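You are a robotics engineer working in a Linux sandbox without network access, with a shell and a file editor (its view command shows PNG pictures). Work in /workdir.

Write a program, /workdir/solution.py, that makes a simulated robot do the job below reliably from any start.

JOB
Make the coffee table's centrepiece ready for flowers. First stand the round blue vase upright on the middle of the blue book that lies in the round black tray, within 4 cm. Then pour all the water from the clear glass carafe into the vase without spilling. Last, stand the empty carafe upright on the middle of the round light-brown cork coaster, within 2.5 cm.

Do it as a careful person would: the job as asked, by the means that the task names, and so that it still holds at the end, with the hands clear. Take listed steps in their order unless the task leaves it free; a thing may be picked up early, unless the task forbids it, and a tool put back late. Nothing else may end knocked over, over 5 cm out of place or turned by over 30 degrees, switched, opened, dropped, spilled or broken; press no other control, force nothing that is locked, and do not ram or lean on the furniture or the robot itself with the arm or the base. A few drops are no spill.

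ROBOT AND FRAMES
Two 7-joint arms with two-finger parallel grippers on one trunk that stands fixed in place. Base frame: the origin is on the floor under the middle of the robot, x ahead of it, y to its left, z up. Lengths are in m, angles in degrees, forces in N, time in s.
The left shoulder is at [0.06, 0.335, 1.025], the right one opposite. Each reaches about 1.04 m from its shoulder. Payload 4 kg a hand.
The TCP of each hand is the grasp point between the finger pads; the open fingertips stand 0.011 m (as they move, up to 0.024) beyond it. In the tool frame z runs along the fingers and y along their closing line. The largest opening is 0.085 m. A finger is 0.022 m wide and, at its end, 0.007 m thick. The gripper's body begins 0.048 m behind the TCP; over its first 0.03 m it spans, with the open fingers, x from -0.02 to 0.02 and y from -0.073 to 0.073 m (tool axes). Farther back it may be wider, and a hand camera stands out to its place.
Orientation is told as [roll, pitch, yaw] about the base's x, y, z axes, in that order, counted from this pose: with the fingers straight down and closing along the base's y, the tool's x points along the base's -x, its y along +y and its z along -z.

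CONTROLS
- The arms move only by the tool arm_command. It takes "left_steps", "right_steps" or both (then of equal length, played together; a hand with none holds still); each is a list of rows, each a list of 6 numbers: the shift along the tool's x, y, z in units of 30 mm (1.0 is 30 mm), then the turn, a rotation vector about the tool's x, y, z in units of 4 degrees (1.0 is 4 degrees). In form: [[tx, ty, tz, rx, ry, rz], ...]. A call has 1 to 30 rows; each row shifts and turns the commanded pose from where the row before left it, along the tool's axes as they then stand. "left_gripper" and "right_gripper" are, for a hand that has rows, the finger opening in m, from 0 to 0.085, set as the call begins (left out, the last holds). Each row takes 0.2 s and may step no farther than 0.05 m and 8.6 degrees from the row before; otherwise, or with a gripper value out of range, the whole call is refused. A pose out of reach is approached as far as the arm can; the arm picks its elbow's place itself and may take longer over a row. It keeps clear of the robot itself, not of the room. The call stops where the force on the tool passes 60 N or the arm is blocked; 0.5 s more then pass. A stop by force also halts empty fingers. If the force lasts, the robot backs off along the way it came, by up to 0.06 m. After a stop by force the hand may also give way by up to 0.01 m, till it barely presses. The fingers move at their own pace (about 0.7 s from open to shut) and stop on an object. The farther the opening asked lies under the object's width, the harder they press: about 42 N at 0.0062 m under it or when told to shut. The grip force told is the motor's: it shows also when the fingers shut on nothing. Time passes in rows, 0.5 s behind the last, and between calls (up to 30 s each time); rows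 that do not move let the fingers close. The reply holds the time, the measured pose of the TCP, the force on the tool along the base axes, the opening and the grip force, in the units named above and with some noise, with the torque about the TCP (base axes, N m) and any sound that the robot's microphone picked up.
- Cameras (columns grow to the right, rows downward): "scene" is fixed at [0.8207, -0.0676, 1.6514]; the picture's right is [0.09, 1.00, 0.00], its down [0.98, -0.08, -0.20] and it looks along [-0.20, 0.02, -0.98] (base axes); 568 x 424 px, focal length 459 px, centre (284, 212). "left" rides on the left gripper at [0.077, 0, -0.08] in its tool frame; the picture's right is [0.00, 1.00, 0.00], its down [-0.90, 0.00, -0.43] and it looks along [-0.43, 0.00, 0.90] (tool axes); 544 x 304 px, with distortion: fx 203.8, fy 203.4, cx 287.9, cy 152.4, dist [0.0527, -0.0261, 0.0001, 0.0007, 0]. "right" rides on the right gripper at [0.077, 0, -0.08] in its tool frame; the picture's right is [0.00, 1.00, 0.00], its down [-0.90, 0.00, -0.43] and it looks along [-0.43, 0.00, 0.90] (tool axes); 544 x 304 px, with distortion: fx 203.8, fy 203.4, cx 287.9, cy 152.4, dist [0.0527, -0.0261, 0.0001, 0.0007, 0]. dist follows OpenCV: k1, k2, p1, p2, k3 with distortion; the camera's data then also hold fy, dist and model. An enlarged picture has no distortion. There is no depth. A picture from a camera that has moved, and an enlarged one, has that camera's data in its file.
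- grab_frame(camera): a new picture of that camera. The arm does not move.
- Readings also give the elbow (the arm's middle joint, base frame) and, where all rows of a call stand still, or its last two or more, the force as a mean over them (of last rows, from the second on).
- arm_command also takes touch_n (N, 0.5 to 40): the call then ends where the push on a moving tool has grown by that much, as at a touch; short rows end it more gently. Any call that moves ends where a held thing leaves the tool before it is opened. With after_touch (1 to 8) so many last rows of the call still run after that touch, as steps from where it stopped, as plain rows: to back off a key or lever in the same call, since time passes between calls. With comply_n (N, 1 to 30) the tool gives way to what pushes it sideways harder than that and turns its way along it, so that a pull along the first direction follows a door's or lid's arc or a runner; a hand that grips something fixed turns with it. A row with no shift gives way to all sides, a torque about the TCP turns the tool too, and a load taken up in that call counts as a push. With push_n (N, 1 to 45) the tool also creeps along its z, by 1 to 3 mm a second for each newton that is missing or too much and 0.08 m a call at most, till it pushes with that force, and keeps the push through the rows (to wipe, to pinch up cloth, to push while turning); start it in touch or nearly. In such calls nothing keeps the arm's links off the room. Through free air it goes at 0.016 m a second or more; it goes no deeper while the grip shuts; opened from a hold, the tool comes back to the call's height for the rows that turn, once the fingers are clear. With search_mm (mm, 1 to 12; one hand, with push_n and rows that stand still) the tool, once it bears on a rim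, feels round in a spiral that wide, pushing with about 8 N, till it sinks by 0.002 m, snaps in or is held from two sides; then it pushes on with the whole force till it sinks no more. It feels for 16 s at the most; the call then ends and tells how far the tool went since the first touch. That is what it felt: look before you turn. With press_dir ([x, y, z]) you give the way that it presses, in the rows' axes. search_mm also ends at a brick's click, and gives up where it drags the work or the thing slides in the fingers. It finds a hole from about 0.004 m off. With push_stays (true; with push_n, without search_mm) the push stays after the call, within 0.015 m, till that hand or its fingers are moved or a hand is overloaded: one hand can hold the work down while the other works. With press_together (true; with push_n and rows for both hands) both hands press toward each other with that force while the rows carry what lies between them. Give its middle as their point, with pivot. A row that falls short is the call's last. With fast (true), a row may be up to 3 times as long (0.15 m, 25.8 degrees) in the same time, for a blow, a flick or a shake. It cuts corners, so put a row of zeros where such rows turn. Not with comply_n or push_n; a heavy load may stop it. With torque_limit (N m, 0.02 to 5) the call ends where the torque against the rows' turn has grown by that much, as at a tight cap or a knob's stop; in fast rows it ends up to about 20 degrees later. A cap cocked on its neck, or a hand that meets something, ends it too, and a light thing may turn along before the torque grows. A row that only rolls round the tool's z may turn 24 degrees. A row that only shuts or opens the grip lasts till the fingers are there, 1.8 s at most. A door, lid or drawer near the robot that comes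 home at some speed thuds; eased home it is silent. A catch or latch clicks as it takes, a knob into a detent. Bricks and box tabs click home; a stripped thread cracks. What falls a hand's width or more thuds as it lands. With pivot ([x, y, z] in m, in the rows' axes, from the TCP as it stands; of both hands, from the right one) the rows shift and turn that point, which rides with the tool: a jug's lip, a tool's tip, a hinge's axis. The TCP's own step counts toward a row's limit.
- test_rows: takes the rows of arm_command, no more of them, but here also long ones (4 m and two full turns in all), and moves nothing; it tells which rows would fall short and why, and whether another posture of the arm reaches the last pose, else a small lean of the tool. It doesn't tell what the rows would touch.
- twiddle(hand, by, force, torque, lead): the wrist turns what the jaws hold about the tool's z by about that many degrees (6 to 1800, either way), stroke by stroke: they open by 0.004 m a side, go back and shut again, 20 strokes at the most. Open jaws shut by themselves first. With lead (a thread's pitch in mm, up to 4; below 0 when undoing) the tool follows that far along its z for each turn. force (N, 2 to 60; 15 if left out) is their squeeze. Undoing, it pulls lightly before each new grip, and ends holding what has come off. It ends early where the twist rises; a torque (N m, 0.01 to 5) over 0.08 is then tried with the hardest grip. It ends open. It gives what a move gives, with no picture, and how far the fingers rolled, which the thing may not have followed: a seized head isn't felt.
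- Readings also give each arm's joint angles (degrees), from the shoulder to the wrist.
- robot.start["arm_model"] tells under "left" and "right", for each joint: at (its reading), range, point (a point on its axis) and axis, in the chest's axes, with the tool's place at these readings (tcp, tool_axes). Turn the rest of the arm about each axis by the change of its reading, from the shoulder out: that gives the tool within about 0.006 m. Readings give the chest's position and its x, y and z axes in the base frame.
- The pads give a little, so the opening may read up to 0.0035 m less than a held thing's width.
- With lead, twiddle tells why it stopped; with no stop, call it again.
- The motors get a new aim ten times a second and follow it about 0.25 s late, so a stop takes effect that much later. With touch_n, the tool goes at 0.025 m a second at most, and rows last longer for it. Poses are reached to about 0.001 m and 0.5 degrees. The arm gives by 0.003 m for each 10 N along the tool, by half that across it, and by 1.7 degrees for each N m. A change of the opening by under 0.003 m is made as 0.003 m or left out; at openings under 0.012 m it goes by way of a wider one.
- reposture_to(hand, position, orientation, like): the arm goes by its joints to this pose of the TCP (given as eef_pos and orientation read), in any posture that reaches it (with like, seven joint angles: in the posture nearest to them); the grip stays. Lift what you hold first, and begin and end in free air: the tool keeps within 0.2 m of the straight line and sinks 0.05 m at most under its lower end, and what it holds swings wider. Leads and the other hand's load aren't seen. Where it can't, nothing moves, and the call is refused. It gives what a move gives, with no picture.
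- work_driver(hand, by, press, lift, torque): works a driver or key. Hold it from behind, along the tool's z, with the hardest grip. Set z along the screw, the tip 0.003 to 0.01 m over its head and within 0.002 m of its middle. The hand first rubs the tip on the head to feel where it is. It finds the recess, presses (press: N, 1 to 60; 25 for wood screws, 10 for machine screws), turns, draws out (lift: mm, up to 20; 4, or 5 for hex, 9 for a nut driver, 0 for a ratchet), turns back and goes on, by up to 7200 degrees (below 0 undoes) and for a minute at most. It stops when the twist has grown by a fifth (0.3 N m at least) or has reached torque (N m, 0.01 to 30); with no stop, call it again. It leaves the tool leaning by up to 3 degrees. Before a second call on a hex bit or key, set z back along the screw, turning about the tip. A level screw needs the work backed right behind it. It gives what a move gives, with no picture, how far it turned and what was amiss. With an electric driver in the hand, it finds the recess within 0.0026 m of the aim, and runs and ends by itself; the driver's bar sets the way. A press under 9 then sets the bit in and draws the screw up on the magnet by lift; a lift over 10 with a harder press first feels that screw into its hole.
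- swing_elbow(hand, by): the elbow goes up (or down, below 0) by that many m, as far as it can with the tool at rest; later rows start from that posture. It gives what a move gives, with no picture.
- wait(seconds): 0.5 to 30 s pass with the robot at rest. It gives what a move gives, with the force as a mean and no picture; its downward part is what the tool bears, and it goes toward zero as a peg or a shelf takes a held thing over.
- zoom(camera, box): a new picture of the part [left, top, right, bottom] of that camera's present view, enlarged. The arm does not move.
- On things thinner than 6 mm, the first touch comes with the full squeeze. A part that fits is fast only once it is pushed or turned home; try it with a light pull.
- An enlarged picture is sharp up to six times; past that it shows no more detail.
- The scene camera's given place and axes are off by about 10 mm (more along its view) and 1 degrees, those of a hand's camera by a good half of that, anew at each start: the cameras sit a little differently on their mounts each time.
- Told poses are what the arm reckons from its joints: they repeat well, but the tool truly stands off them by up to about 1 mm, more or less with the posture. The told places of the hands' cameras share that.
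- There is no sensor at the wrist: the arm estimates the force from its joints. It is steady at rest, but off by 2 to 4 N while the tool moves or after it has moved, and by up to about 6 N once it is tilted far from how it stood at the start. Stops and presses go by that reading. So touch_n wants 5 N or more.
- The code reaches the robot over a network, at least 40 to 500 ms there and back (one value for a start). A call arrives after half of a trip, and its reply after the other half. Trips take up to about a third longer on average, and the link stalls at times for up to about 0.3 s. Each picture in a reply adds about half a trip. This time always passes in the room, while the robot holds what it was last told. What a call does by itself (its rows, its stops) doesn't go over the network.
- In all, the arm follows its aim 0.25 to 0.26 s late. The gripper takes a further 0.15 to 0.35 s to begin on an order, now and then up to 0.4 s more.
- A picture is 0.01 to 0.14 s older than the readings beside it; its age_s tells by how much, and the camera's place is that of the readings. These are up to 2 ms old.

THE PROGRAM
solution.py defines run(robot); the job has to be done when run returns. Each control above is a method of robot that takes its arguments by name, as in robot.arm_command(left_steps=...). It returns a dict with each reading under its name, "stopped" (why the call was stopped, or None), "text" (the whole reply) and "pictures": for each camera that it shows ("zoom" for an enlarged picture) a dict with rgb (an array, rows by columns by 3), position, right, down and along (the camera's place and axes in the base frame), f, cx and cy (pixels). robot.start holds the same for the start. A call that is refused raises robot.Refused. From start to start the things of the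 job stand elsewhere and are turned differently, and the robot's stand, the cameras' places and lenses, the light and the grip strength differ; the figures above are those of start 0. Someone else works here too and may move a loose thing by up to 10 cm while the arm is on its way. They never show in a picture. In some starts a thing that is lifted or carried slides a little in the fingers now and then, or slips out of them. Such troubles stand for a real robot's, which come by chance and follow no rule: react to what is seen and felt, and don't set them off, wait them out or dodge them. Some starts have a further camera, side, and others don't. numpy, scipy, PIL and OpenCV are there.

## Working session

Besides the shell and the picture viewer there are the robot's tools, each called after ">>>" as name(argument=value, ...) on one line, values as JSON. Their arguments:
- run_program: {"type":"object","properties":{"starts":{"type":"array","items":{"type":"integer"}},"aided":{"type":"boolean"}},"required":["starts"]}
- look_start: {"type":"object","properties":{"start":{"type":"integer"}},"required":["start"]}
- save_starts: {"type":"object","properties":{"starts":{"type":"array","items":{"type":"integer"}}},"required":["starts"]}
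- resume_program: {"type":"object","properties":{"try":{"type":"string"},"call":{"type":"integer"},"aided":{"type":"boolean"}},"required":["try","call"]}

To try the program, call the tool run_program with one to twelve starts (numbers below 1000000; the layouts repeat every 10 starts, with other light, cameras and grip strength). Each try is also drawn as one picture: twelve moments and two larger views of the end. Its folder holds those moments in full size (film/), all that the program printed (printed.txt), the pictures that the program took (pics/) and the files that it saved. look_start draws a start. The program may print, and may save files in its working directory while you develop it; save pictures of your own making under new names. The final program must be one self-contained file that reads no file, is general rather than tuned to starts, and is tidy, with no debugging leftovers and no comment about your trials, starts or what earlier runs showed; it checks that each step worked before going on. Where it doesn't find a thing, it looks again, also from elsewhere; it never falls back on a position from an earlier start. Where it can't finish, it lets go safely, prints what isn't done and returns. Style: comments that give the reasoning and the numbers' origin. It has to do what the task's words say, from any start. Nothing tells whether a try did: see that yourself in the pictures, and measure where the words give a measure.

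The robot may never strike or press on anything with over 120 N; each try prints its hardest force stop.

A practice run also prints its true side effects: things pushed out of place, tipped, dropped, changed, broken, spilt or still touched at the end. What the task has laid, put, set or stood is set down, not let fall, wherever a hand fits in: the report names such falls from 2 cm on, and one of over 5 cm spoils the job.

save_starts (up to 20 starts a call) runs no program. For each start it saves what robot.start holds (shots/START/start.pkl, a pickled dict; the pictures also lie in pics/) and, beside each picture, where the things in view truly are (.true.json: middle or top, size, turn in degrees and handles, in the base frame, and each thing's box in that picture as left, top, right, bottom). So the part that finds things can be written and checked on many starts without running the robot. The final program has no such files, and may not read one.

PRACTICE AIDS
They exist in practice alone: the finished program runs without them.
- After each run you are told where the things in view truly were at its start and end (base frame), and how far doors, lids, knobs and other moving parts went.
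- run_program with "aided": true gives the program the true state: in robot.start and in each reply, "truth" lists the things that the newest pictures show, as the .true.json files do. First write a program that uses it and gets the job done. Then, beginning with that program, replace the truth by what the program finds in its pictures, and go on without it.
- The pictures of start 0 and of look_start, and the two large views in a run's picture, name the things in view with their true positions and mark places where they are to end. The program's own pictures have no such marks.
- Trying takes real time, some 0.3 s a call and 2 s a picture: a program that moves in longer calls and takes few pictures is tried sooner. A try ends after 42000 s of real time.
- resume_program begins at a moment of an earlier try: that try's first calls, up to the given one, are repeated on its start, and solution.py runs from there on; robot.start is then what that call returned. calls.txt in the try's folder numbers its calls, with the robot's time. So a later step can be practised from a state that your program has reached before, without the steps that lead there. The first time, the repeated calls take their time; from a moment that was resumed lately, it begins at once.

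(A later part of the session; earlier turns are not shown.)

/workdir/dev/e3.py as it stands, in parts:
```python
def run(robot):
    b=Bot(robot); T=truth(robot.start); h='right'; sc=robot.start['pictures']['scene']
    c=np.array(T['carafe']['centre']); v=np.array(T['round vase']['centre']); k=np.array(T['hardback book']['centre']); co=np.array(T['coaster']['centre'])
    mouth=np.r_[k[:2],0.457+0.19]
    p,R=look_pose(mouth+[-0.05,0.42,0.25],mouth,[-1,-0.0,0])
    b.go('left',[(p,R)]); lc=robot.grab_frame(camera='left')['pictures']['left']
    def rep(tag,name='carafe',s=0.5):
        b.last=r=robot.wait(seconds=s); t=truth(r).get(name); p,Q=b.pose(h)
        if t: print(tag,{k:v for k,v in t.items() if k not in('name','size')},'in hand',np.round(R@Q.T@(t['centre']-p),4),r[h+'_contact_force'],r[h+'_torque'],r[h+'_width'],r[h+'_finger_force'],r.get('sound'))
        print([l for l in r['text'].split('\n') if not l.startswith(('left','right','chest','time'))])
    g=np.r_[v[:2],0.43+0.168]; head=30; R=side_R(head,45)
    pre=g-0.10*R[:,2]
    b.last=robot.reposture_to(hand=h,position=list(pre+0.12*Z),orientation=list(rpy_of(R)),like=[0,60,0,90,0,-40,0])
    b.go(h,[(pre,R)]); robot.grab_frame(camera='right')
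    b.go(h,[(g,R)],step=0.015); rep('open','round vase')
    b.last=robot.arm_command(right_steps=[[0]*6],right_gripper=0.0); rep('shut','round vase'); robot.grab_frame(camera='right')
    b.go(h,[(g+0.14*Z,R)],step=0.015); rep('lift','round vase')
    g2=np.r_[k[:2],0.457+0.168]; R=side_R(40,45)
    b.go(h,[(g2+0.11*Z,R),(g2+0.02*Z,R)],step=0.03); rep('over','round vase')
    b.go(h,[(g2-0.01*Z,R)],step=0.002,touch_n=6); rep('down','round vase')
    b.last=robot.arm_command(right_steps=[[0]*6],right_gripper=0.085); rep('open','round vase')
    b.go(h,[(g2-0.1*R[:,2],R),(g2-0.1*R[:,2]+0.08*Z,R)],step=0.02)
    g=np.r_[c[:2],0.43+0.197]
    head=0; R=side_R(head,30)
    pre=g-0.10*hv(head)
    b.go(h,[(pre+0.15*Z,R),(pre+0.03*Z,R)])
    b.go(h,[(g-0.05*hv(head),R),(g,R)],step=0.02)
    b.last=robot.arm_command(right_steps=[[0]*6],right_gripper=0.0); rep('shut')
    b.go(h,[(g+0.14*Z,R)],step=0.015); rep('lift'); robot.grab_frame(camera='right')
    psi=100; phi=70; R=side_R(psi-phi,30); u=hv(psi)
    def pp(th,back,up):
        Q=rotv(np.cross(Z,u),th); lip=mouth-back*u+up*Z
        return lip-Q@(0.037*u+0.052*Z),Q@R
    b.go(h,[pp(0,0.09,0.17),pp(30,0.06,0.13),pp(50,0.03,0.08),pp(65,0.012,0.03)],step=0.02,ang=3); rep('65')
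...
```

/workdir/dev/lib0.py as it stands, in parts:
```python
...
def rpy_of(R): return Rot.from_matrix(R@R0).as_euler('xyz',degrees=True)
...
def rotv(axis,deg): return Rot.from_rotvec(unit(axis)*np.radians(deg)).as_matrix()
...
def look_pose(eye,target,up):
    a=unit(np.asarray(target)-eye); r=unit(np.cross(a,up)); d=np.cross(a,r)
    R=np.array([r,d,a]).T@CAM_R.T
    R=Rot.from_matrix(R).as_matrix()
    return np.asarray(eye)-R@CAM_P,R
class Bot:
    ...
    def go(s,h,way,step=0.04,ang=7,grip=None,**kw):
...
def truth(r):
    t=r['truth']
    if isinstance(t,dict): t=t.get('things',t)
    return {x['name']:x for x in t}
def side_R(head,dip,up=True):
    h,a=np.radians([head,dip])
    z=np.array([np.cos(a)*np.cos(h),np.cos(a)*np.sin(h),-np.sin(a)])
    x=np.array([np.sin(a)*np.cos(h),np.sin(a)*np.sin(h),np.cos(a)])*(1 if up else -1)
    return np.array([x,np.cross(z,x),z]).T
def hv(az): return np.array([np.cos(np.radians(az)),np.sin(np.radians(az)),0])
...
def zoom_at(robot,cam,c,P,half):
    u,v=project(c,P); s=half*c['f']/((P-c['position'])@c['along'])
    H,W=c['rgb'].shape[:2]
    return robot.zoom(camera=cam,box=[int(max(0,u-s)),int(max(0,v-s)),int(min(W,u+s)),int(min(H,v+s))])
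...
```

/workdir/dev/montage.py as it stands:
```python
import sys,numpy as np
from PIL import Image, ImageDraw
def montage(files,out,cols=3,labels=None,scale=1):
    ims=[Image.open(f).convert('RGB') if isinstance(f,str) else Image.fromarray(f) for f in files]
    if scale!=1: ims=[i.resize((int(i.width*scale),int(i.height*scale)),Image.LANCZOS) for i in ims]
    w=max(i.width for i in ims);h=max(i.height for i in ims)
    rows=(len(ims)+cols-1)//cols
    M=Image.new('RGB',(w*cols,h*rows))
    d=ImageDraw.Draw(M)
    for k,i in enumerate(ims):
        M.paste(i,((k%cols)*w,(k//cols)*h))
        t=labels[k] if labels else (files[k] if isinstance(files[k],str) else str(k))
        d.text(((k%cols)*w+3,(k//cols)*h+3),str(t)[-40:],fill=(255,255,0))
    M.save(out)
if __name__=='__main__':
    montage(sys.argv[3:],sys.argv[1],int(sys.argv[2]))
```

View /workdir/dev/m1.png

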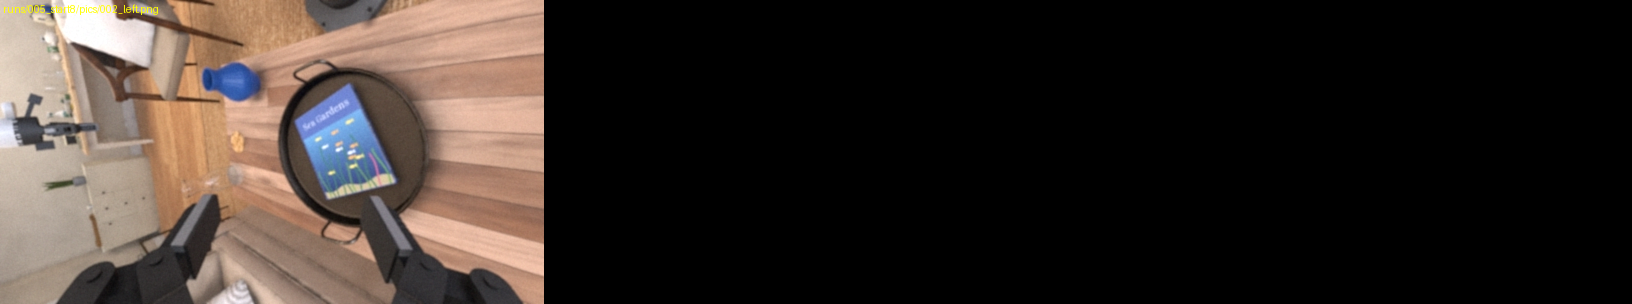

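View /workdir/dev/m2.png

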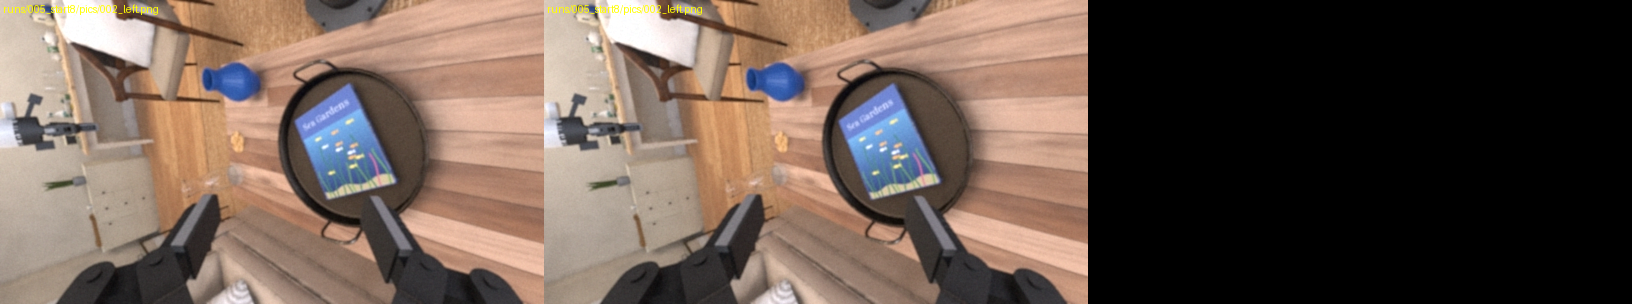

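```bash
cd /workdir; python3 - <<'E'
s=open('dev/e3.py').read()
s=s.replace("""    p,R=look_pose(mouth+[-0.05,0.42,0.25],mouth,[-1,-0.0,0])
    b.go('left',[(p,R)]); lc=robot.grab_frame(camera='left')['pictures']['left']
""","    h='left'\n")
a,rest=s.split("    g=np.r_[c[:2],0.43+0.197]\n")
a=a.replace("head=30; R=side_R(head,45)","head=-52; R=side_R(head,50)").replace("side_R(40,45)","side_R(-40,50)").replace("right_steps","left_steps").replace("right_gripper","left_gripper").replace("camera='right'","camera='left'")
a+="""    b.go(h,[(mouth-0.28*hv(-60)+0.13*Z,side_R(-60,25))]); lc=robot.grab_frame(camera='left')['pictures']['left']; h='right'
    g=np.r_[c[:2],0.43+0.197]
"""
rest=rest.replace("b.go(h,[(pre+0.15*Z,R),(pre+0.03*Z,R)])","b.last=robot.reposture_to(hand=h,position=list(pre+0.2*Z),orientation=list(rpy_of(R)),like=[0,60,0,90,0,-40,0]); b.go(h,[(pre+0.03*Z,R)])")
open('dev/e3.py','w').write(a+rest)
E
cat dev/lib0.py dev/e3.py > solution.py
```

```text
(no output)
```

>>> run_program(starts=[8], aided=true)

```text
start 8: the program ran to its end; ended at 153 s after 85 calls; force stops 0; side effects: none; picture: runs/006_start8/film.png
truly, at the start (base frame, m): round vase middle [0.468, -0.184, 0.525], turned -84.0 degrees; hardback book middle [0.675, 0.2, 0.446], turned 28.0 degrees; carafe middle [0.866, -0.337, 0.555], turned -79.0 degrees; coaster middle [0.71, -0.321, 0.433], turned 101.0 degrees
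truly, at the end (base frame, m): round vase middle [0.676, 0.199, 0.552], turned -73.0 degrees; hardback book middle [0.675, 0.2, 0.446], turned 28.0 degrees; carafe middle [0.709, -0.32, 0.561], turned -78.0 degrees; coaster middle [0.71, -0.321, 0.433], turned 101.0 degrees; blue book cover middle [0.674, 0.202, 0.456], turned to -0.0 degrees (shut 0.0, open 178.0); round tray middle [0.685, 0.2, 0.49], turned 12.0 degrees
truly, parts that move: blue book cover turns from 0 (shut) to 178 (open) degrees: -0 at the start, -0 to -0 on the way, -0 at the end
e
[]
t 114.6 go err [-0.0054 -0.0155  0.0012] 6.16 F [4.4, 0.4, -8.0] T [0.59, -0.06, -0.38] w 0.0573 33.2 [59.8, 103.5, -4.4, 18.0, -87.4, -81.6, 175.7]
115 {'centre': [0.692, 0.074, 0.753], 'yaw': 41.0, 'tilt': 109, 'foot_top_z': [0.648, 0.858]} in hand [ 0.0001 -0.0004 -0.0734] [4.3, 0.4, -8.0] [0.59, -0.06, -0.39] 0.0573 33.4 None
[]
t 120.2 go err [-0.0096 -0.0214  0.0025] 7.31 F [3.4, 0.4, -5.7] T [0.71, 0.44, -0.2] w 0.0573 33.4 [61.1, 102.9, 1.6, 21.7, -90.5, -81.4, 175.8]
120 {'centre': [0.688, 0.076, 0.762], 'yaw': 47.0, 'tilt': 114, 'foot_top_z': [0.651, 0.874]} in hand [ 0.0004 -0.0001 -0.0728] [3.4, 0.4, -5.6] [0.72, 0.45, -0.2] 0.0573 33.2 None
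[]
t 126.2 go err [-0.0129 -0.0265  0.0072] 8.03 F [3.6, 0.8, -7.3] T [0.47, 0.18, -0.42] w 0.0573 33.4 [62.1, 102.1, 4.6, 26.2, -89.5, -81.6, 175.8]
125 {'centre': [0.685, 0.079, 0.775], 'yaw': 54.0, 'tilt': 119, 'foot_top_z': [0.656, 0.894]} in hand [ 0.0005 -0.0001 -0.0732] [3.5, 0.8, -7.5] [0.47, 0.17, -0.43] 0.0573 33.6 None
[]
t 133.0 go err [-0.0345  0.0858 -0.0082] 82.58 F [4.2, -0.3, -7.0] T [0.62, 0.37, -0.17] w 0.0573 32.9 [58.5, 82.5, -4.3, 50.9, -91.0, -66.8, 143.6]
0 {'centre': [0.682, 0.091, 0.748], 'yaw': 3.0, 'tilt': 82, 'foot_top_z': [0.665, 0.831]} in hand [ 0.0003 -0.0008 -0.0727] [4.1, -0.2, -6.9] [0.57, 0.44, -0.21] 0.0573 32.6 None
[]
t 140.4 go err [-0.0014  0.0003 -0.0011] 0.45 F [3.3, 0.6, -8.5] T [0.14, 0.04, -0.41] w 0.0573 33.6 [-6.6, 78.1, -10.3, 108.1, -1.8, -65.9, 11.9]
over {'centre': [0.71, -0.321, 0.58], 'yaw': -79.0, 'tilt': 0, 'foot_top_z': [0.454, 0.705]} in hand [ 0.0005  0.0005 -0.0723] [2.5, -0.3, -7.6] [0.03, 0.02, -0.33] 0.0573 33.3 None
[]
stopped stopped in row 13 (right hand): the force on the tool changed by as much as was asked; the commanded pose now lies on the row's line, as far along as the tool got
t 144.8 go err [-0.0009  0.0001  0.0109] 0.3 F [2.5, -0.5, -3.6] T [-0.1, 0.2, -0.25] w 0.0573 33.4 [-6.7, 80.5, -10.1, 106.1, -0.9, -66.0, 11.3]
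down {'centre': [0.71, -0.32, 0.561], 'yaw': -79.0, 'tilt': 0, 'foot_top_z': [0.436, 0.687]} in hand [ 0.0011  0.0007 -0.0729] [2.5, -0.7, -4.7] [-0.1, 0.22, -0.26] 0.0573 33.2 None
[]
open {'centre': [0.709, -0.32, 0.561], 'yaw': -78.0, 'tilt': 0, 'foot_top_z': [0.436, 0.686]} in hand [-0.0001  0.0005 -0.0728] [3.2, -0.5, -0.7] [-0.07, 0.38, -0.43] 0.0851 0.1 None
[]
t 152.7 go err [ 0.0001 -0.0004  0.0002] 0.22 F [2.2, -0.7, -1.8] T [0.12, 0.24, -0.41] w 0.0851 0.1 [-8.5, 61.2, -12.6, 138.6, -3.6, -79.1, 11.4]
```

```bash
cd /workdir; d=$(ls -d runs/*|tail -1); cat $d/printed.txt | grep -v '^\[\]' | sed "s/'foot_top_z'//;s/'centre': //" | head -50; python3 dev/montage.py dev/m1.png 3 $(ls $d/pics/*.png | grep -v /000_ | tail -18|head -12); python3 dev/montage.py dev/m2.png 3 $(ls $d/pics/*.png | grep -v /000_ | tail -6) $(ls $d/pics/*.png | grep -v /000_ | head -3)
```

```text
t 7.4 go err [ 0.0003 -0.0006  0.0007] 0.4 F [-1.0, -0.3, 1.4] T [0.32, -0.11, -0.06] w 0.0851 0.1 [34.4, 65.4, -23.3, 113.7, -18.2, -39.5, 33.3]
t 9.8 go err [-0.0006  0.0006 -0.0003] 0.19 F [-2.4, -2.0, -0.1] T [0.22, -0.33, 0.09] w 0.0851 0.0 [37.0, 76.7, -21.1, 96.2, -17.8, -33.1, 35.6]
open {[0.468, -0.184, 0.525], 'yaw': -84.0, 'tilt': 0, : [0.43, 0.62]} in hand [ 0.0012 -0.0007 -0.0726] [-2.3, -2.0, 0.0] [0.26, -0.34, 0.04] 0.0851 0.1 None
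shut {[0.468, -0.185, 0.525], 'yaw': -85.0, 'tilt': 0, : [0.43, 0.62]} in hand [-0.0006 -0.0021 -0.074 ] [-0.6, -0.7, 2.2] [0.37, -0.49, 0.28] 0.0733 33.6 None
t 17.0 go err [ 0.0004  0.0003 -0.0016] 0.4 F [-1.2, -0.3, -8.4] T [-0.02, -0.15, -0.19] w 0.0733 33.5 [38.8, 57.0, -18.4, 103.4, -26.8, -21.6, 37.2]
lift {[0.467, -0.186, 0.662], 'yaw': -85.0, 'tilt': 1, : [0.566, 0.758]} in hand [-0.0005 -0.0019 -0.0742] [-1.1, -0.4, -8.0] [0.02, -0.14, -0.25] 0.0733 33.7 None
t 22.5 go err [-0.0008 -0.0002  0.0006] 0.25 F [-1.8, -0.8, -6.1] T [0.19, -0.16, -0.07] w 0.0733 33.3 [-19.4, 73.1, -30.2, 98.6, 14.1, -14.3, 41.5]
over {[0.674, 0.198, 0.572], 'yaw': -73.0, 'tilt': 0, : [0.476, 0.667]} in hand [ 0.0007 -0.002  -0.0733] [-2.0, -0.9, -6.3] [0.24, -0.18, -0.04] 0.0733 33.4 None
stopped stopped in row 13 (left hand): the force on the tool changed by as much as was asked; the commanded pose now lies on the row's line, as far along as the tool got
t 27.1 go err [-0.0011  0.0014  0.0112] 0.1 F [-3.5, 0.0, -4.3] T [0.08, -0.26, -0.03] w 0.0733 33.1 [-20.4, 76.2, -31.3, 97.1, 12.2, -14.6, 46.2]
down {[0.675, 0.199, 0.552], 'yaw': -73.0, 'tilt': 0, : [0.457, 0.648]} in hand [ 0.0005 -0.0018 -0.0742] [-2.4, -0.5, -7.0] [0.03, -0.28, -0.02] 0.0733 33.6 None
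open {[0.676, 0.199, 0.552], 'yaw': -73.0, 'tilt': 0, : [0.457, 0.647]} in hand [ 0.0015 -0.0018 -0.0741] [-1.5, -1.2, -0.2] [0.11, -0.23, -0.04] 0.0851 0.0 None
t 33.3 go err [-0.0009  0.0003 -0.0001] 0.1 F [-0.8, -1.2, -0.1] T [0.15, -0.02, -0.02] w 0.0851 0.0 [-30.7, 54.6, -37.7, 112.2, 11.5, -6.6, 42.0]
t 35.5 go err [ 0.0003 -0.0001 -0.0001] 0.43 F [-3.1, -0.2, -0.3] T [0.17, -0.35, 0.14] w 0.0851 0.1 [-84.1, 97.4, -75.5, 94.0, 30.3, 46.2, 85.4]
t 46.6 go err [ 0.0014 -0.0005  0.0007] 0.32 F [4.1, 0.0, -1.5] T [-0.06, 0.3, -0.3] w 0.0851 0.0 [-11.2, 78.0, -14.2, 97.8, 0.2, -54.7, 16.0]
t 48.7 go err [-0.0009  0.0003 -0.0004] 0.22 F [2.8, -0.4, -0.5] T [0.06, 0.36, -0.26] w 0.0851 0.1 [-8.3, 84.8, -13.2, 73.9, -0.7, -37.9, 15.5]
shut {[0.866, -0.337, 0.555], 'yaw': -79.0, 'tilt': 0, : [0.43, 0.68]} in hand [ 0.0006  0.0003 -0.0726] [2.1, -1.4, 0.8] [0.15, 0.15, -0.26] 0.0573 33.8 None
t 55.1 go err [ 0.0008  0.0003 -0.001 ] 0.37 F [1.5, 0.3, -9.4] T [0.05, 0.05, -0.33] w 0.0573 33.0 [-8.7, 67.3, -13.8, 84.0, -7.2, -30.7, 19.1]
lift {[0.867, -0.336, 0.693], 'yaw': -79.0, 'tilt': 0, : [0.568, 0.819]} in hand [ 0.0007  0.001  -0.0728] [1.3, 0.3, -9.5] [0.05, 0.02, -0.33] 0.0573 34.1 None
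t 67.7 go err [-0.0011 -0.0002  0.0012] 0.48 F [1.6, -1.1, -9.1] T [0.82, 0.61, 0.01] w 0.0573 33.8 [58.7, 83.1, 9.9, 56.0, -103.0, -48.0, 125.4]
65 {[0.699, 0.062, 0.66], 'yaw': -25.0, 'tilt': 65, : [0.545, 0.774]} in hand [ 0.0002 -0.0002 -0.072 ] [1.5, -1.4, -8.1] [0.79, 0.67, 0.06] 0.0573 33.7 None
t 72.3 go err [-0.0001  0.0002 -0.0008] 0.3 F [2.9, -0.7, -7.9] T [0.86, 0.44, -0.03] w 0.0573 33.7 [59.1, 86.2, 9.0, 50.2, -104.9, -53.4, 132.7]
70 {[0.7, 0.061, 0.664], 'yaw': -20.0, 'tilt': 70, : [0.558, 0.77]} in hand [ 0.0005 -0.     -0.0724] [3.1, -0.6, -8.1] [0.87, 0.45, -0.07] 0.0573 33.7 None
t 76.4 go err [-0.0004  0.0002  0.0011] 0.18 F [2.2, 1.0, -7.8] T [0.65, 0.28, -0.55] w 0.0573 33.9 [59.4, 87.8, 8.4, 46.1, -106.0, -57.7, 139.2]
75 {[0.699, 0.06, 0.676], 'yaw': -13.0, 'tilt': 75, : [0.579, 0.773]} in hand [ 0.0002  0.0001 -0.0732] [1.7, 0.7, -8.2] [0.79, 0.28, -0.44] 0.0573 33.5 None
t 80.4 go err [ 0.      0.0006 -0.0006] 0.28 F [2.9, -0.7, -7.7] T [0.92, 0.41, -0.32] w 0.0573 33.3 [59.7, 89.9, 8.1, 41.8, -106.5, -61.4, 145.0]
80 {[0.7, 0.061, 0.687], 'yaw': -6.0, 'tilt': 80, : [0.598, 0.775]} in hand [ 0.0003 -0.0005 -0.0726] [3.1, -0.4, -8.0] [0.87, 0.36, -0.34] 0.0573 33.7 None
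t 86.0 go err [-0.0001 -0.0007  0.0006] 0.2 F [1.5, -0.3, -9.0] T [0.96, 0.17, -0.17] w 0.0573 34.1 [60.2, 92.2, 8.2, 37.1, -106.7, -65.4, 151.1]
85 {[0.699, 0.062, 0.699], 'yaw': 2.0, 'tilt': 85, : [0.621, 0.777]} in hand [-0.0001 -0.0006 -0.0726] [1.5, -0.5, -9.1] [0.97, 0.17, -0.15] 0.0573 32.9 None
t 90.2 go err [-0.0001  0.     -0.0006] 0.18 F [3.0, -0.1, -8.1] T [0.93, 0.38, -0.45] w 0.0573 33.6 [60.4, 95.6, 8.0, 30.0, -107.1, -69.9, 158.3]
90 {[0.699, 0.066, 0.709], 'yaw': 10.0, 'tilt': 90, : [0.641, 0.777]} in hand [ 0.0006 -0.0003 -0.0724] [3.2, -0.2, -8.1] [0.93, 0.39, -0.44] 0.0573 33.6 None
t 95.2 go err [-0.0003 -0.0002  0.    ] 0.22 F [3.1, -0.7, -7.3] T [0.87, 0.47, -0.23] w 0.0573 33.3 [60.6, 99.2, 8.3, 22.8, -106.9, -73.8, 165.5]
95 {[0.698, 0.069, 0.721], 'yaw': 18.0, 'tilt': 95, : [0.642, 0.799]} in hand [ 0.0003 -0.0007 -0.0728] [3.2, -0.8, -7.1] [0.84, 0.44, -0.23] 0.0573 33.4 None
t 99.8 go err [-0.0002 -0.0002 -0.0007] 0.16 F [3.3, -0.8, -6.1] T [0.78, 0.43, -0.05] w 0.0573 33.7 [60.5, 104.0, 8.6, 12.7, -106.7, -77.7, 174.0]
100 {[0.697, 0.073, 0.73], 'yaw': 26.0, 'tilt': 100, : [0.642, 0.817]} in hand [ 0.0006 -0.0009 -0.0738] [3.5, -0.4, -5.4] [0.79, 0.45, -0.13] 0.0573 33.7 None
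t 105.0 go err [-0.0014 -0.0051  0.0006] 1.8 F [3.2, -0.2, -6.1] T [0.69, 0.55, -0.17] w 0.0573 33.6 [59.3, 104.8, -6.9, 12.5, -89.0, -80.6, 175.7]
105 {[0.696, 0.073, 0.739], 'yaw': 31.0, 'tilt': 103, : [0.645, 0.833]} in hand [ 0.0001 -0.0003 -0.0733] [3.2, -0.3, -6.0] [0.69, 0.56, -0.17] 0.0573 33.7 None
t 108.5 go err [-0.0029 -0.0097 -0.001 ] 4.83 F [3.2, 0.0, -7.1] T [0.58, 0.29, -0.27] w 0.0573 33.9 [59.5, 104.4, -6.2, 14.3, -88.3, -81.0, 175.7]
110 {[0.694, 0.074, 0.743], 'yaw': 35.0, 'tilt': 105, : [0.646, 0.841]} in hand [-0.0002 -0.0002 -0.0728] [3.2, 0.0, -7.2] [0.57, 0.28, -0.27] 0.0573 33.1 None
t 114.6 go err [-0.0054 -0.0155  0.0012] 6.16 F [4.4, 0.4, -8.0] T [0.59, -0.06, -0.38] w 0.0573 33.2 [59.8, 103.5, -4.4, 18.0, -87.4, -81.6, 175.7]
115 {[0.692, 0.074, 0.753], 'yaw': 41.0, 'tilt': 109, : [0.648, 0.858]} in hand [ 0.0001 -0.0004 -0.0734] [4.3, 0.4, -8.0] [0.59, -0.06, -0.39] 0.0573 33.4 None
t 120.2 go err [-0.0096 -0.0214  0.0025] 7.31 F [3.4, 0.4, -5.7] T [0.71, 0.44, -0.2] w 0.0573 33.4 [61.1, 102.9, 1.6, 21.7, -90.5, -81.4, 175.8]
120 {[0.688, 0.076, 0.762], 'yaw': 47.0, 'tilt': 114, : [0.651, 0.874]} in hand [ 0.0004 -0.0001 -0.0728] [3.4, 0.4, -5.6] [0.72, 0.45, -0.2] 0.0573 33.2 None
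t 126.2 go err [-0.0129 -0.0265  0.0072] 8.03 F [3.6, 0.8, -7.3] T [0.47, 0.18, -0.42] w 0.0573 33.4 [62.1, 102.1, 4.6, 26.2, -89.5, -81.6, 175.8]
125 {[0.685, 0.079, 0.775], 'yaw': 54.0, 'tilt': 119, : [0.656, 0.894]} in hand [ 0.0005 -0.0001 -0.0732] [3.5, 0.8, -7.5] [0.47, 0.17, -0.43] 0.0573 33.6 None
t 133.0 go err [-0.0345  0.0858 -0.0082] 82.58 F [4.2, -0.3, -7.0] T [0.62, 0.37, -0.17] w 0.0573 32.9 [58.5, 82.5, -4.3, 50.9, -91.0, -66.8, 143.6]
0 {[0.682, 0.091, 0.748], 'yaw': 3.0, 'tilt': 82, : [0.665, 0.831]} in hand [ 0.0003 -0.0008 -0.0727] [4.1, -0.2, -6.9] [0.57, 0.44, -0.21] 0.0573 32.6 None
t 140.4 go err [-0.0014  0.0003 -0.0011] 0.45 F [3.3, 0.6, -8.5] T [0.14, 0.04, -0.41] w 0.0573 33.6 [-6.6, 78.1, -10.3, 108.1, -1.8, -65.9, 11.9]
over {[0.71, -0.321, 0.58], 'yaw': -79.0, 'tilt': 0, : [0.454, 0.705]} in hand [ 0.0005  0.0005 -0.0723] [2.5, -0.3, -7.6] [0.03, 0.02, -0.33] 0.0573 33.3 None
stopped stopped in row 13 (right hand): the force on the tool changed by as much as was asked; the commanded pose now lies on the row's line, as far along as the tool got
```

View /workdir/dev/m1.png

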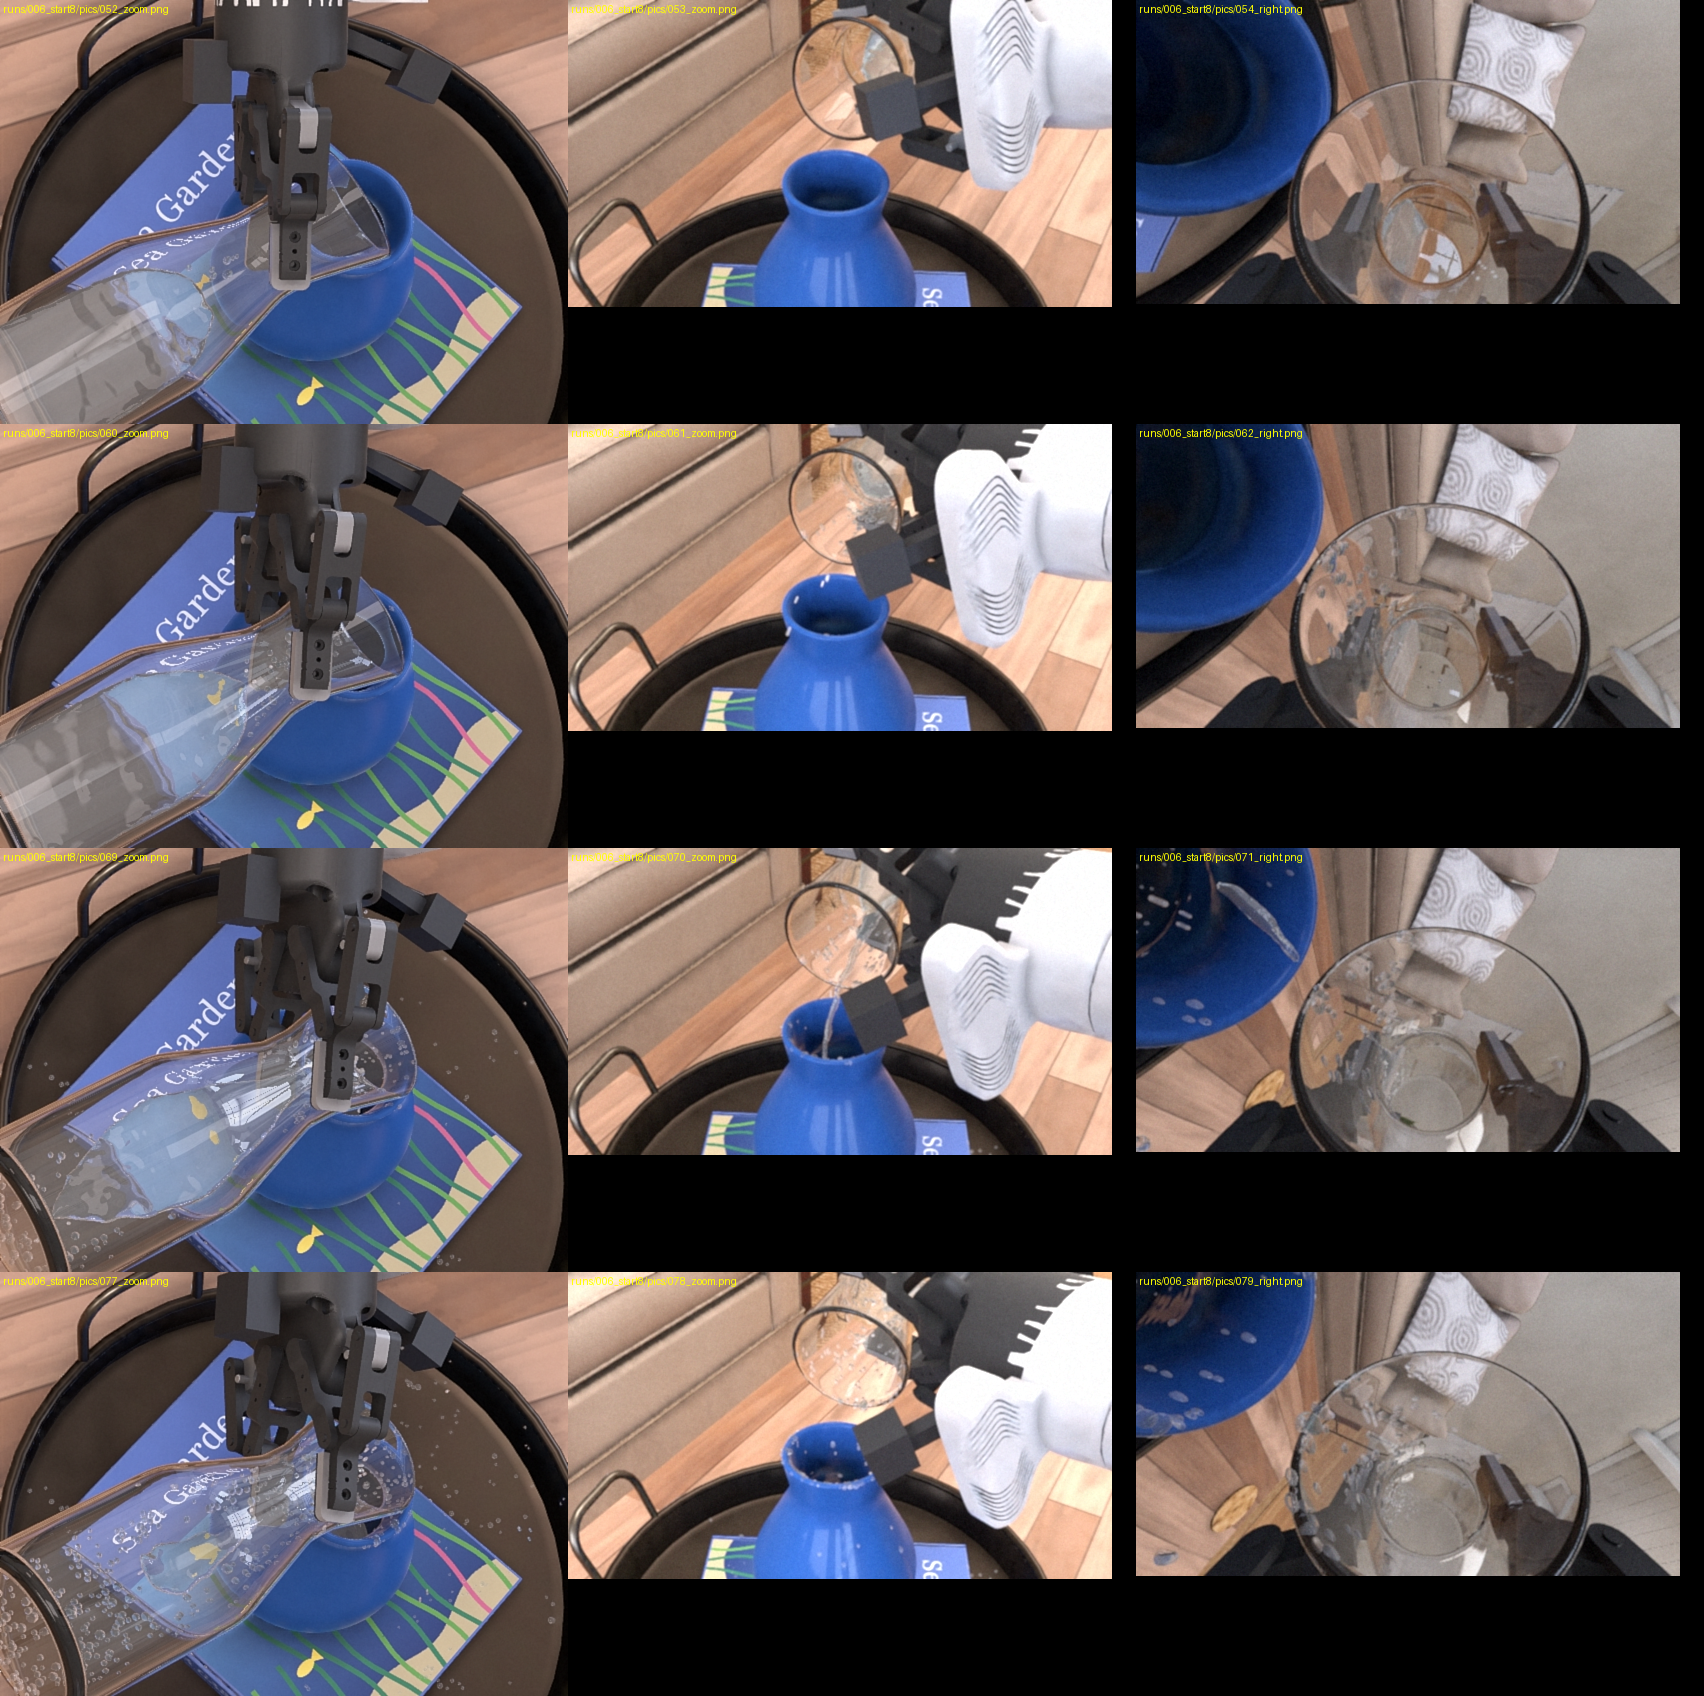

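View /workdir/dev/m2.png

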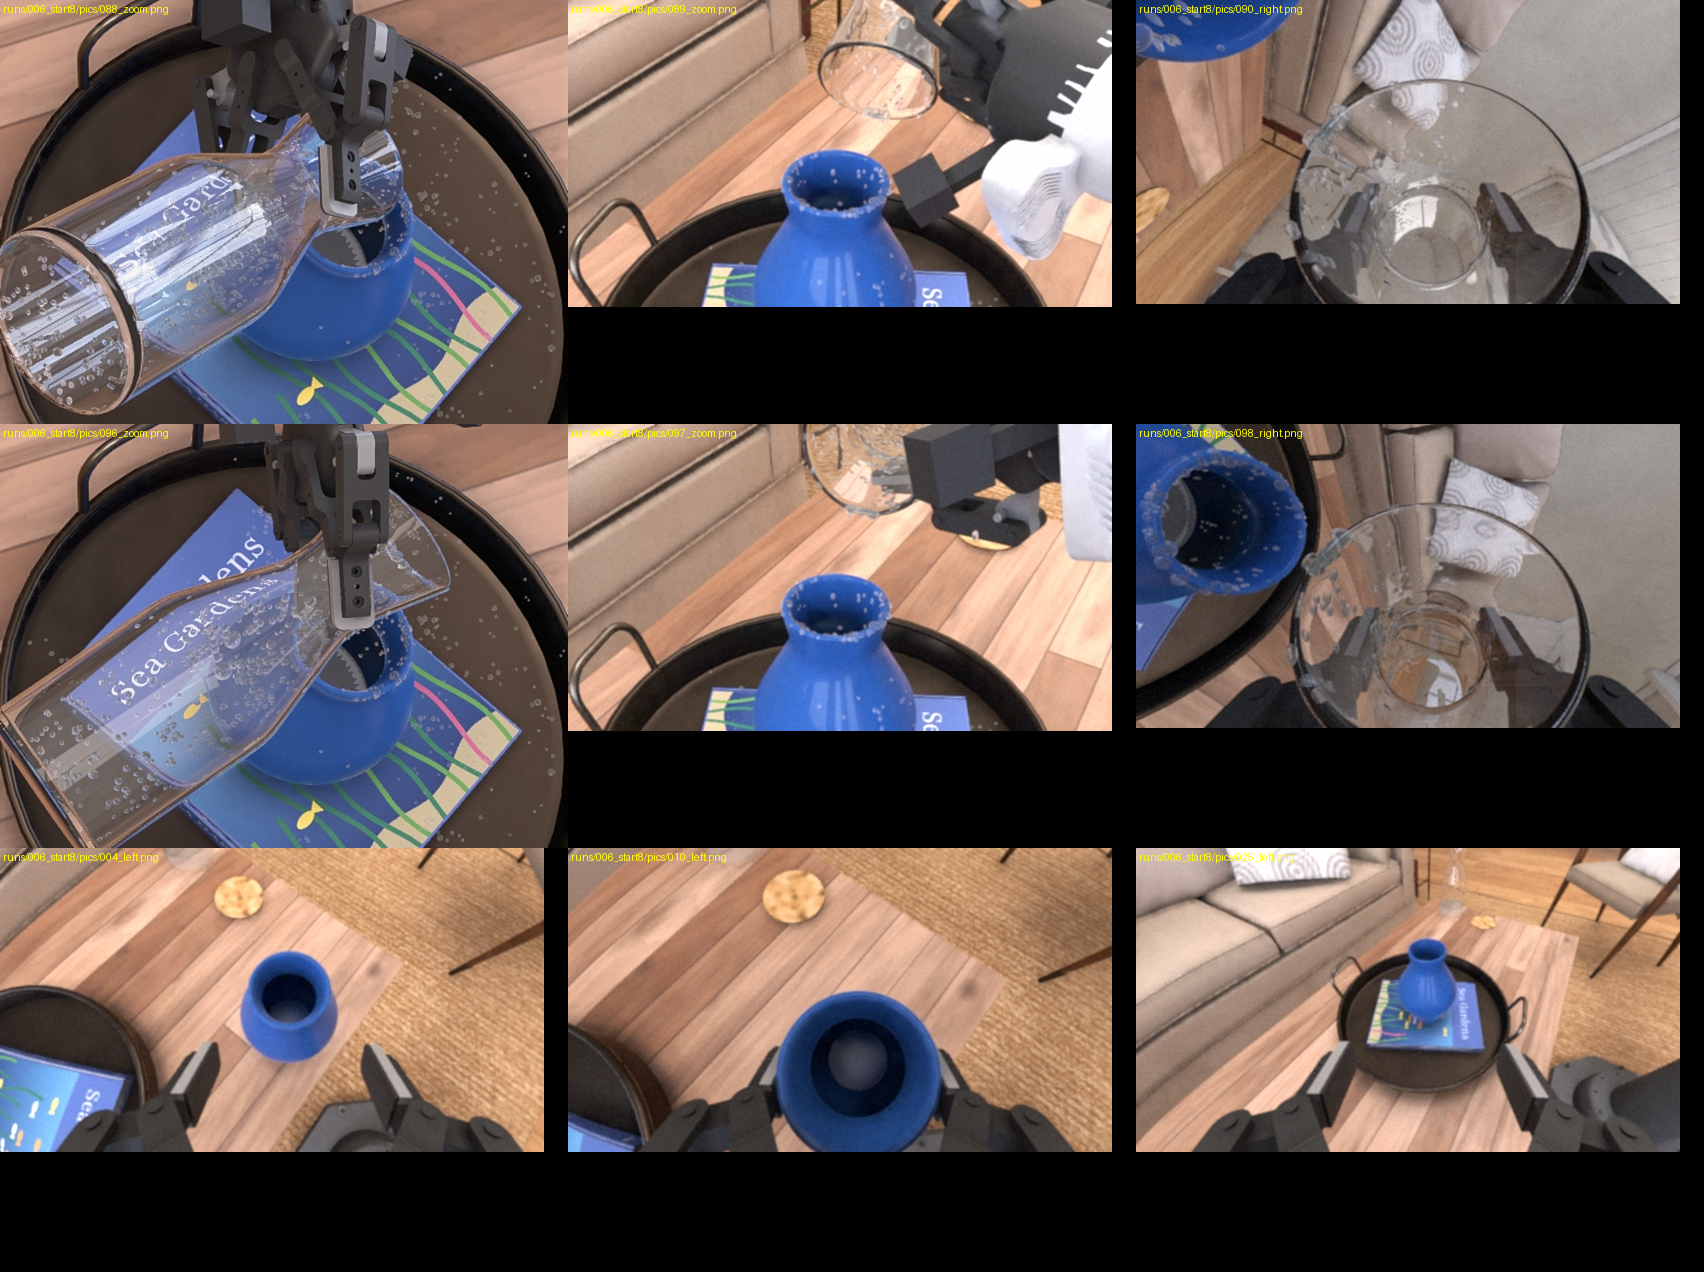

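```bash
cd /workdir; sed -n 20,32p runs/006_start8/calls.txt; ls -l --time-style=full-iso runs/006_start8/ runs/005_start8 | head -20
cat > dev/e4.py <<'E'
def run(robot):
    b=Bot(robot); h='right'; sc=robot.grab_frame(camera='scene')['pictures']['scene']; lc=robot.grab_frame(camera='left')['pictures']['left']
    mouth=np.array([0.676,0.199,0.647])
    phi=60; BACK,UP,ANG=PARAMS
    def pp(th,back,up):
        psi=41+phi+min(th,75)/75*55; u=hv(psi); R=side_R(psi-phi,30)
        Q=rotv(np.cross(Z,u),th); lip=mouth-back*u+up*Z
        return lip-Q@(0.037*u+0.052*Z),Q@R
    b.go(h,[pp(0,0.09,0.17),pp(30,0.06,0.13),pp(50,0.04,0.08),pp(65,0.025,0.04),pp(75,BACK,UP+0.012)],step=0.02,ang=3)
    def pics():
        zoom_at(robot,'left',lc,mouth,0.07); robot.grab_frame(camera='right')
    b.go(h,[pp(77,BACK,UP+0.008)],step=0.002,ang=0.5)
    pics()
    b.go(h,[pp(t,BACK,UP) for t in range(83,132,3)],ang=ANG,step=0.002)
    pics(); b.last=robot.wait(seconds=3); print(truth(b.last))
    b.go(h,[pp(t,BACK,UP+0.005) for t in (120,110,100,90,80)]+[pp(65,0.025,0.04),pp(50,0.04,0.08),pp(30,0.06,0.13),pp(0,0.09,0.17),(np.array([0.7,-0.25,0.77]),side_R(10,30))],step=0.02,ang=3)
    robot.grab_frame(camera='right')
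    zoom_at(robot,'scene',sc,mouth-0.2*Z,0.25);zoom_at(robot,'scene',sc,np.array([0.7,-0.25,0.7]),0.08)
E
(cat dev/lib0.py dev/e4.py; echo "PARAMS=(0.015,0.008,0.51)") > solution.py
```

```text
20 44.7 s reposture_to
21 46.6 s arm_command
22 48.7 s arm_command
23 50.5 s arm_command
24 51.7 s wait
25 55.1 s arm_command
26 56.3 s wait
27 56.5 s grab_frame
28 63.6 s arm_command
29 67.7 s arm_command
30 68.9 s wait
31 69.1 s zoom
32 69.4 s zoom
runs/005_start8:
total 1128
-rw-r--r-- 1 agent agent      39 1970-01-01 00:00:00.000000000 +0000 calls.txt
drwxr-xr-x 2 agent agent    4096 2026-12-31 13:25:34.416001115 +0000 film
-rw-r--r-- 1 agent agent 1128134 1970-01-01 00:00:00.000000000 +0000 film.png
drwxr-xr-x 2 agent agent    4096 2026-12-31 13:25:29.044127912 +0000 pics
-rw-r--r-- 1 agent agent     909 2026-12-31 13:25:29.340905064 +0000 printed.txt
-rw-r--r-- 1 agent agent    6306 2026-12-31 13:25:24.432743717 +0000 solution.py

runs/006_start8/:
total 1668
-rw-r--r-- 1 agent agent    1608 1970-01-01 00:00:00.000000000 +0000 calls.txt
drwxr-xr-x 2 agent agent    4096 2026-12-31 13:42:00.856037168 +0000 film
-rw-r--r-- 1 agent agent 1673750 1970-01-01 00:00:00.000000000 +0000 film.png
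drwxr-xr-x 2 agent agent    4096 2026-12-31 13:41:23.789394245 +0000 pics
-rw-r--r-- 1 agent agent    8926 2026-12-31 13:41:47.036036663 +0000 printed.txt
-rw-r--r-- 1 agent agent    6395 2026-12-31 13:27:50.516864410 +0000 solution.py
```

```bash
cd /workdir; ls -l --time-style=full-iso --time=ctime runs/006_start8/pics/*.png | awk '{print $7,$9}' | cut -c1-8,19- | tr '\n' ' '; echo; ls -l --time-style=full-iso --time=ctime runs/004_start8/pics/*.png runs/004_start8/*.* | awk '{print $7,$9}' | cut -c1-8,19- | tr '\n' ' '
```

```text
13:27:50 runs/006_start8/pics/000_left.png 13:27:50 runs/006_start8/pics/000_right.png 13:27:50 runs/006_start8/pics/000_scene.png 13:27:50 runs/006_start8/pics/000_side.png 13:27:58 runs/006_start8/pics/004_left.png 13:28:06 runs/006_start8/pics/010_left.png 13:28:31 runs/006_start8/pics/025_left.png 13:29:05 runs/006_start8/pics/036_right.png 13:30:05 runs/006_start8/pics/042_zoom.png 13:30:06 runs/006_start8/pics/043_zoom.png 13:30:07 runs/006_start8/pics/044_right.png 13:30:37 runs/006_start8/pics/052_zoom.png 13:30:43 runs/006_start8/pics/053_zoom.png 13:30:49 runs/006_start8/pics/054_right.png 13:32:50 runs/006_start8/pics/060_zoom.png 13:32:56 runs/006_start8/pics/061_zoom.png 13:33:03 runs/006_start8/pics/062_right.png 13:37:29 runs/006_start8/pics/069_zoom.png 13:37:40 runs/006_start8/pics/070_zoom.png 13:37:51 runs/006_start8/pics/071_right.png 13:39:52 runs/006_start8/pics/077_zoom.png 13:39:57 runs/006_start8/pics/078_zoom.png 13:40:01 runs/006_start8/pics/079_right.png 13:41:06 runs/006_start8/pics/088_zoom.png 13:41:07 runs/006_start8/pics/089_zoom.png 13:41:09 runs/006_start8/pics/090_right.png 13:41:21 runs/006_start8/pics/096_zoom.png 13:41:22 runs/006_start8/pics/097_zoom.png 13:41:23 runs/006_start8/pics/098_right.png 
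13:22:42 runs/004_start8/calls.txt 13:22:42 runs/004_start8/film.png 13:12:19 runs/004_start8/pics/000_left.png 13:12:19 runs/004_start8/pics/000_right.png 13:12:19 runs/004_start8/pics/000_scene.png 13:12:19 runs/004_start8/pics/000_side.png 13:12:27 runs/004_start8/pics/003_right.png 13:12:28 runs/004_start8/pics/004_zoom.png 13:12:30 runs/004_start8/pics/006_right.png 13:12:32 runs/004_start8/pics/008_right.png 13:12:40 runs/004_start8/pics/013_right.png 13:13:08 runs/004_start8/pics/020_right.png 13:14:15 runs/004_start8/pics/024_right.png 13:14:15 runs/004_start8/pics/025_zoom.png 13:22:15 runs/004_start8/printed.txt 13:12:18 runs/004_start8/solution.py 
```

>>> resume_program(try="006_start8", call=26, aided=true)

```text
start 8: the program ran to its end; ended at 120 s after 20 calls; force stops 0; side effects: carafe is still touched; picture: runs/007_start8/film.png
truly, at the start (base frame, m): round vase middle [0.468, -0.184, 0.525], turned -84.0 degrees; hardback book middle [0.675, 0.2, 0.446], turned 28.0 degrees; carafe middle [0.866, -0.337, 0.555], turned -79.0 degrees; coaster middle [0.71, -0.321, 0.433], turned 101.0 degrees
truly, at the end (base frame, m): round vase middle [0.676, 0.199, 0.552], turned -73.0 degrees; hardback book middle [0.675, 0.2, 0.446], turned 28.0 degrees; carafe middle [0.698, -0.249, 0.697], turned -69.0 degrees; coaster middle [0.71, -0.321, 0.433], turned 101.0 degrees; blue book cover middle [0.674, 0.202, 0.456], turned to -0.0 degrees (shut 0.0, open 178.0); round tray middle [0.685, 0.2, 0.49], turned 12.0 degrees
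truly, parts that move: blue book cover turns from 0 (shut) to 178 (open) degrees: -0 at the start, -0 to -0 on the way, -0 at the end
t 70.3 go err [-0.0019 -0.0005  0.0019] 0.29 F [2.6, 1.7, -7.0] T [-0.03, 1.14, -0.21] w 0.0573 34.0 [42.7, 77.6, 16.6, 69.5, 21.5, -26.4, 58.6]
t 71.8 go err [-0.0003 -0.0001  0.0001] 0.2 F [1.7, 0.7, -7.4] T [0.15, 1.01, -0.1] w 0.0573 33.5 [44.3, 78.6, 18.8, 69.3, 18.5, -27.1, 60.0]
t 97.4 go err [-0.0041  0.0009 -0.    ] 0.51 F [3.4, 1.2, -5.0] T [0.08, 0.72, -0.37] w 0.0573 33.8 [75.3, 105.5, 56.0, 69.3, -56.8, -43.9, 110.1]
{'round vase': {'name': 'round vase', 'centre': [0.676, 0.199, 0.552], 'size': [0.138, 0.136, 0.19], 'yaw': -73.0, 'tilt': 0, 'foot_top_z': [0.457, 0.647]}, 'hardback book': {'name': 'hardback book', 'centre': [0.675, 0.2, 0.446], 'size': [0.27, 0.21, 0.022], 'yaw': 28.0, 'tilt': 0, 'foot_top_z': [0.435, 0.457]}, 'carafe': {'name': 'carafe', 'centre': [0.749, 0.167, 0.766], 'size': [0.098, 0.098, 0.25], 'yaw': 103.0, 'tilt': 131, 'foot_top_z': [0.631, 0.9]}, 'coaster': {'name': 'coaster', 'centre': [0.71, -0.321, 0.433], 'size': [0.1, 0.1, 0.006], 'yaw': 101.0, 'tilt': 0, 'foot_top_z': [0.43, 0.436]}, 'blue book cover': {'name': 'blue book cover', 'centre': [0.674, 0.202, 0.456], 'handles': [[0.626, 0.293, 0.456]], 'moves': 'turns', 'axis': [0.88, 0.47, 0.0], 'pivot': [0.723, 0.11, 0.457], 'now': -0.0, 'shut_open': [0.0, 178.0]}, 'round tray': {'name': 'round tray', 'centre': [0.685, 0.2, 0.49], 'size': [0.455, 0.418, 0.121], 'yaw': 12.0, 'tilt': 0, 'foot_top_z': [0.43, 0.551]}, 'coffee table': {'name': 'coffee table', 'centre': [0.683, 0.19, 0.233], 'size': [0.636, 1.2, 0.394], 'yaw': 0.0, 'tilt': 0, 'foot_top_z': [0.036, 0.43]}}
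t 119.2 go err [-0.002  -0.0002 -0.0011] 0.26 F [1.3, -0.2, -6.0] T [0.05, 0.42, -0.38] w 0.0573 33.4 [-11.7, 63.1, -22.7, 117.5, -1.1, -56.7, 23.4]
```

```bash
cd /workdir; d=$(ls -d runs/*|tail -1); ls -l --time-style=full-iso --time=ctime $d/pics/*.png $d/*.* | awk '{print $7,$9}' | cut -c1-8,19- | tr '\n' ' ';python3 dev/montage.py dev/m1.png 3 $(ls $d/pics/*.png | tail -7)
```

```text
14:06:29 runs/007_start8/calls.txt 14:06:29 runs/007_start8/film.png 13:45:03 runs/007_start8/pics/037_scene.png 13:45:04 runs/007_start8/pics/038_left.png 13:48:37 runs/007_start8/pics/044_zoom.png 13:48:40 runs/007_start8/pics/045_right.png 14:05:14 runs/007_start8/pics/053_zoom.png 14:05:16 runs/007_start8/pics/054_right.png 14:05:55 runs/007_start8/pics/062_right.png 14:05:57 runs/007_start8/pics/063_zoom.png 14:05:58 runs/007_start8/pics/064_zoom.png 14:05:54 runs/007_start8/printed.txt 13:43:18 runs/007_start8/solution.py 
```

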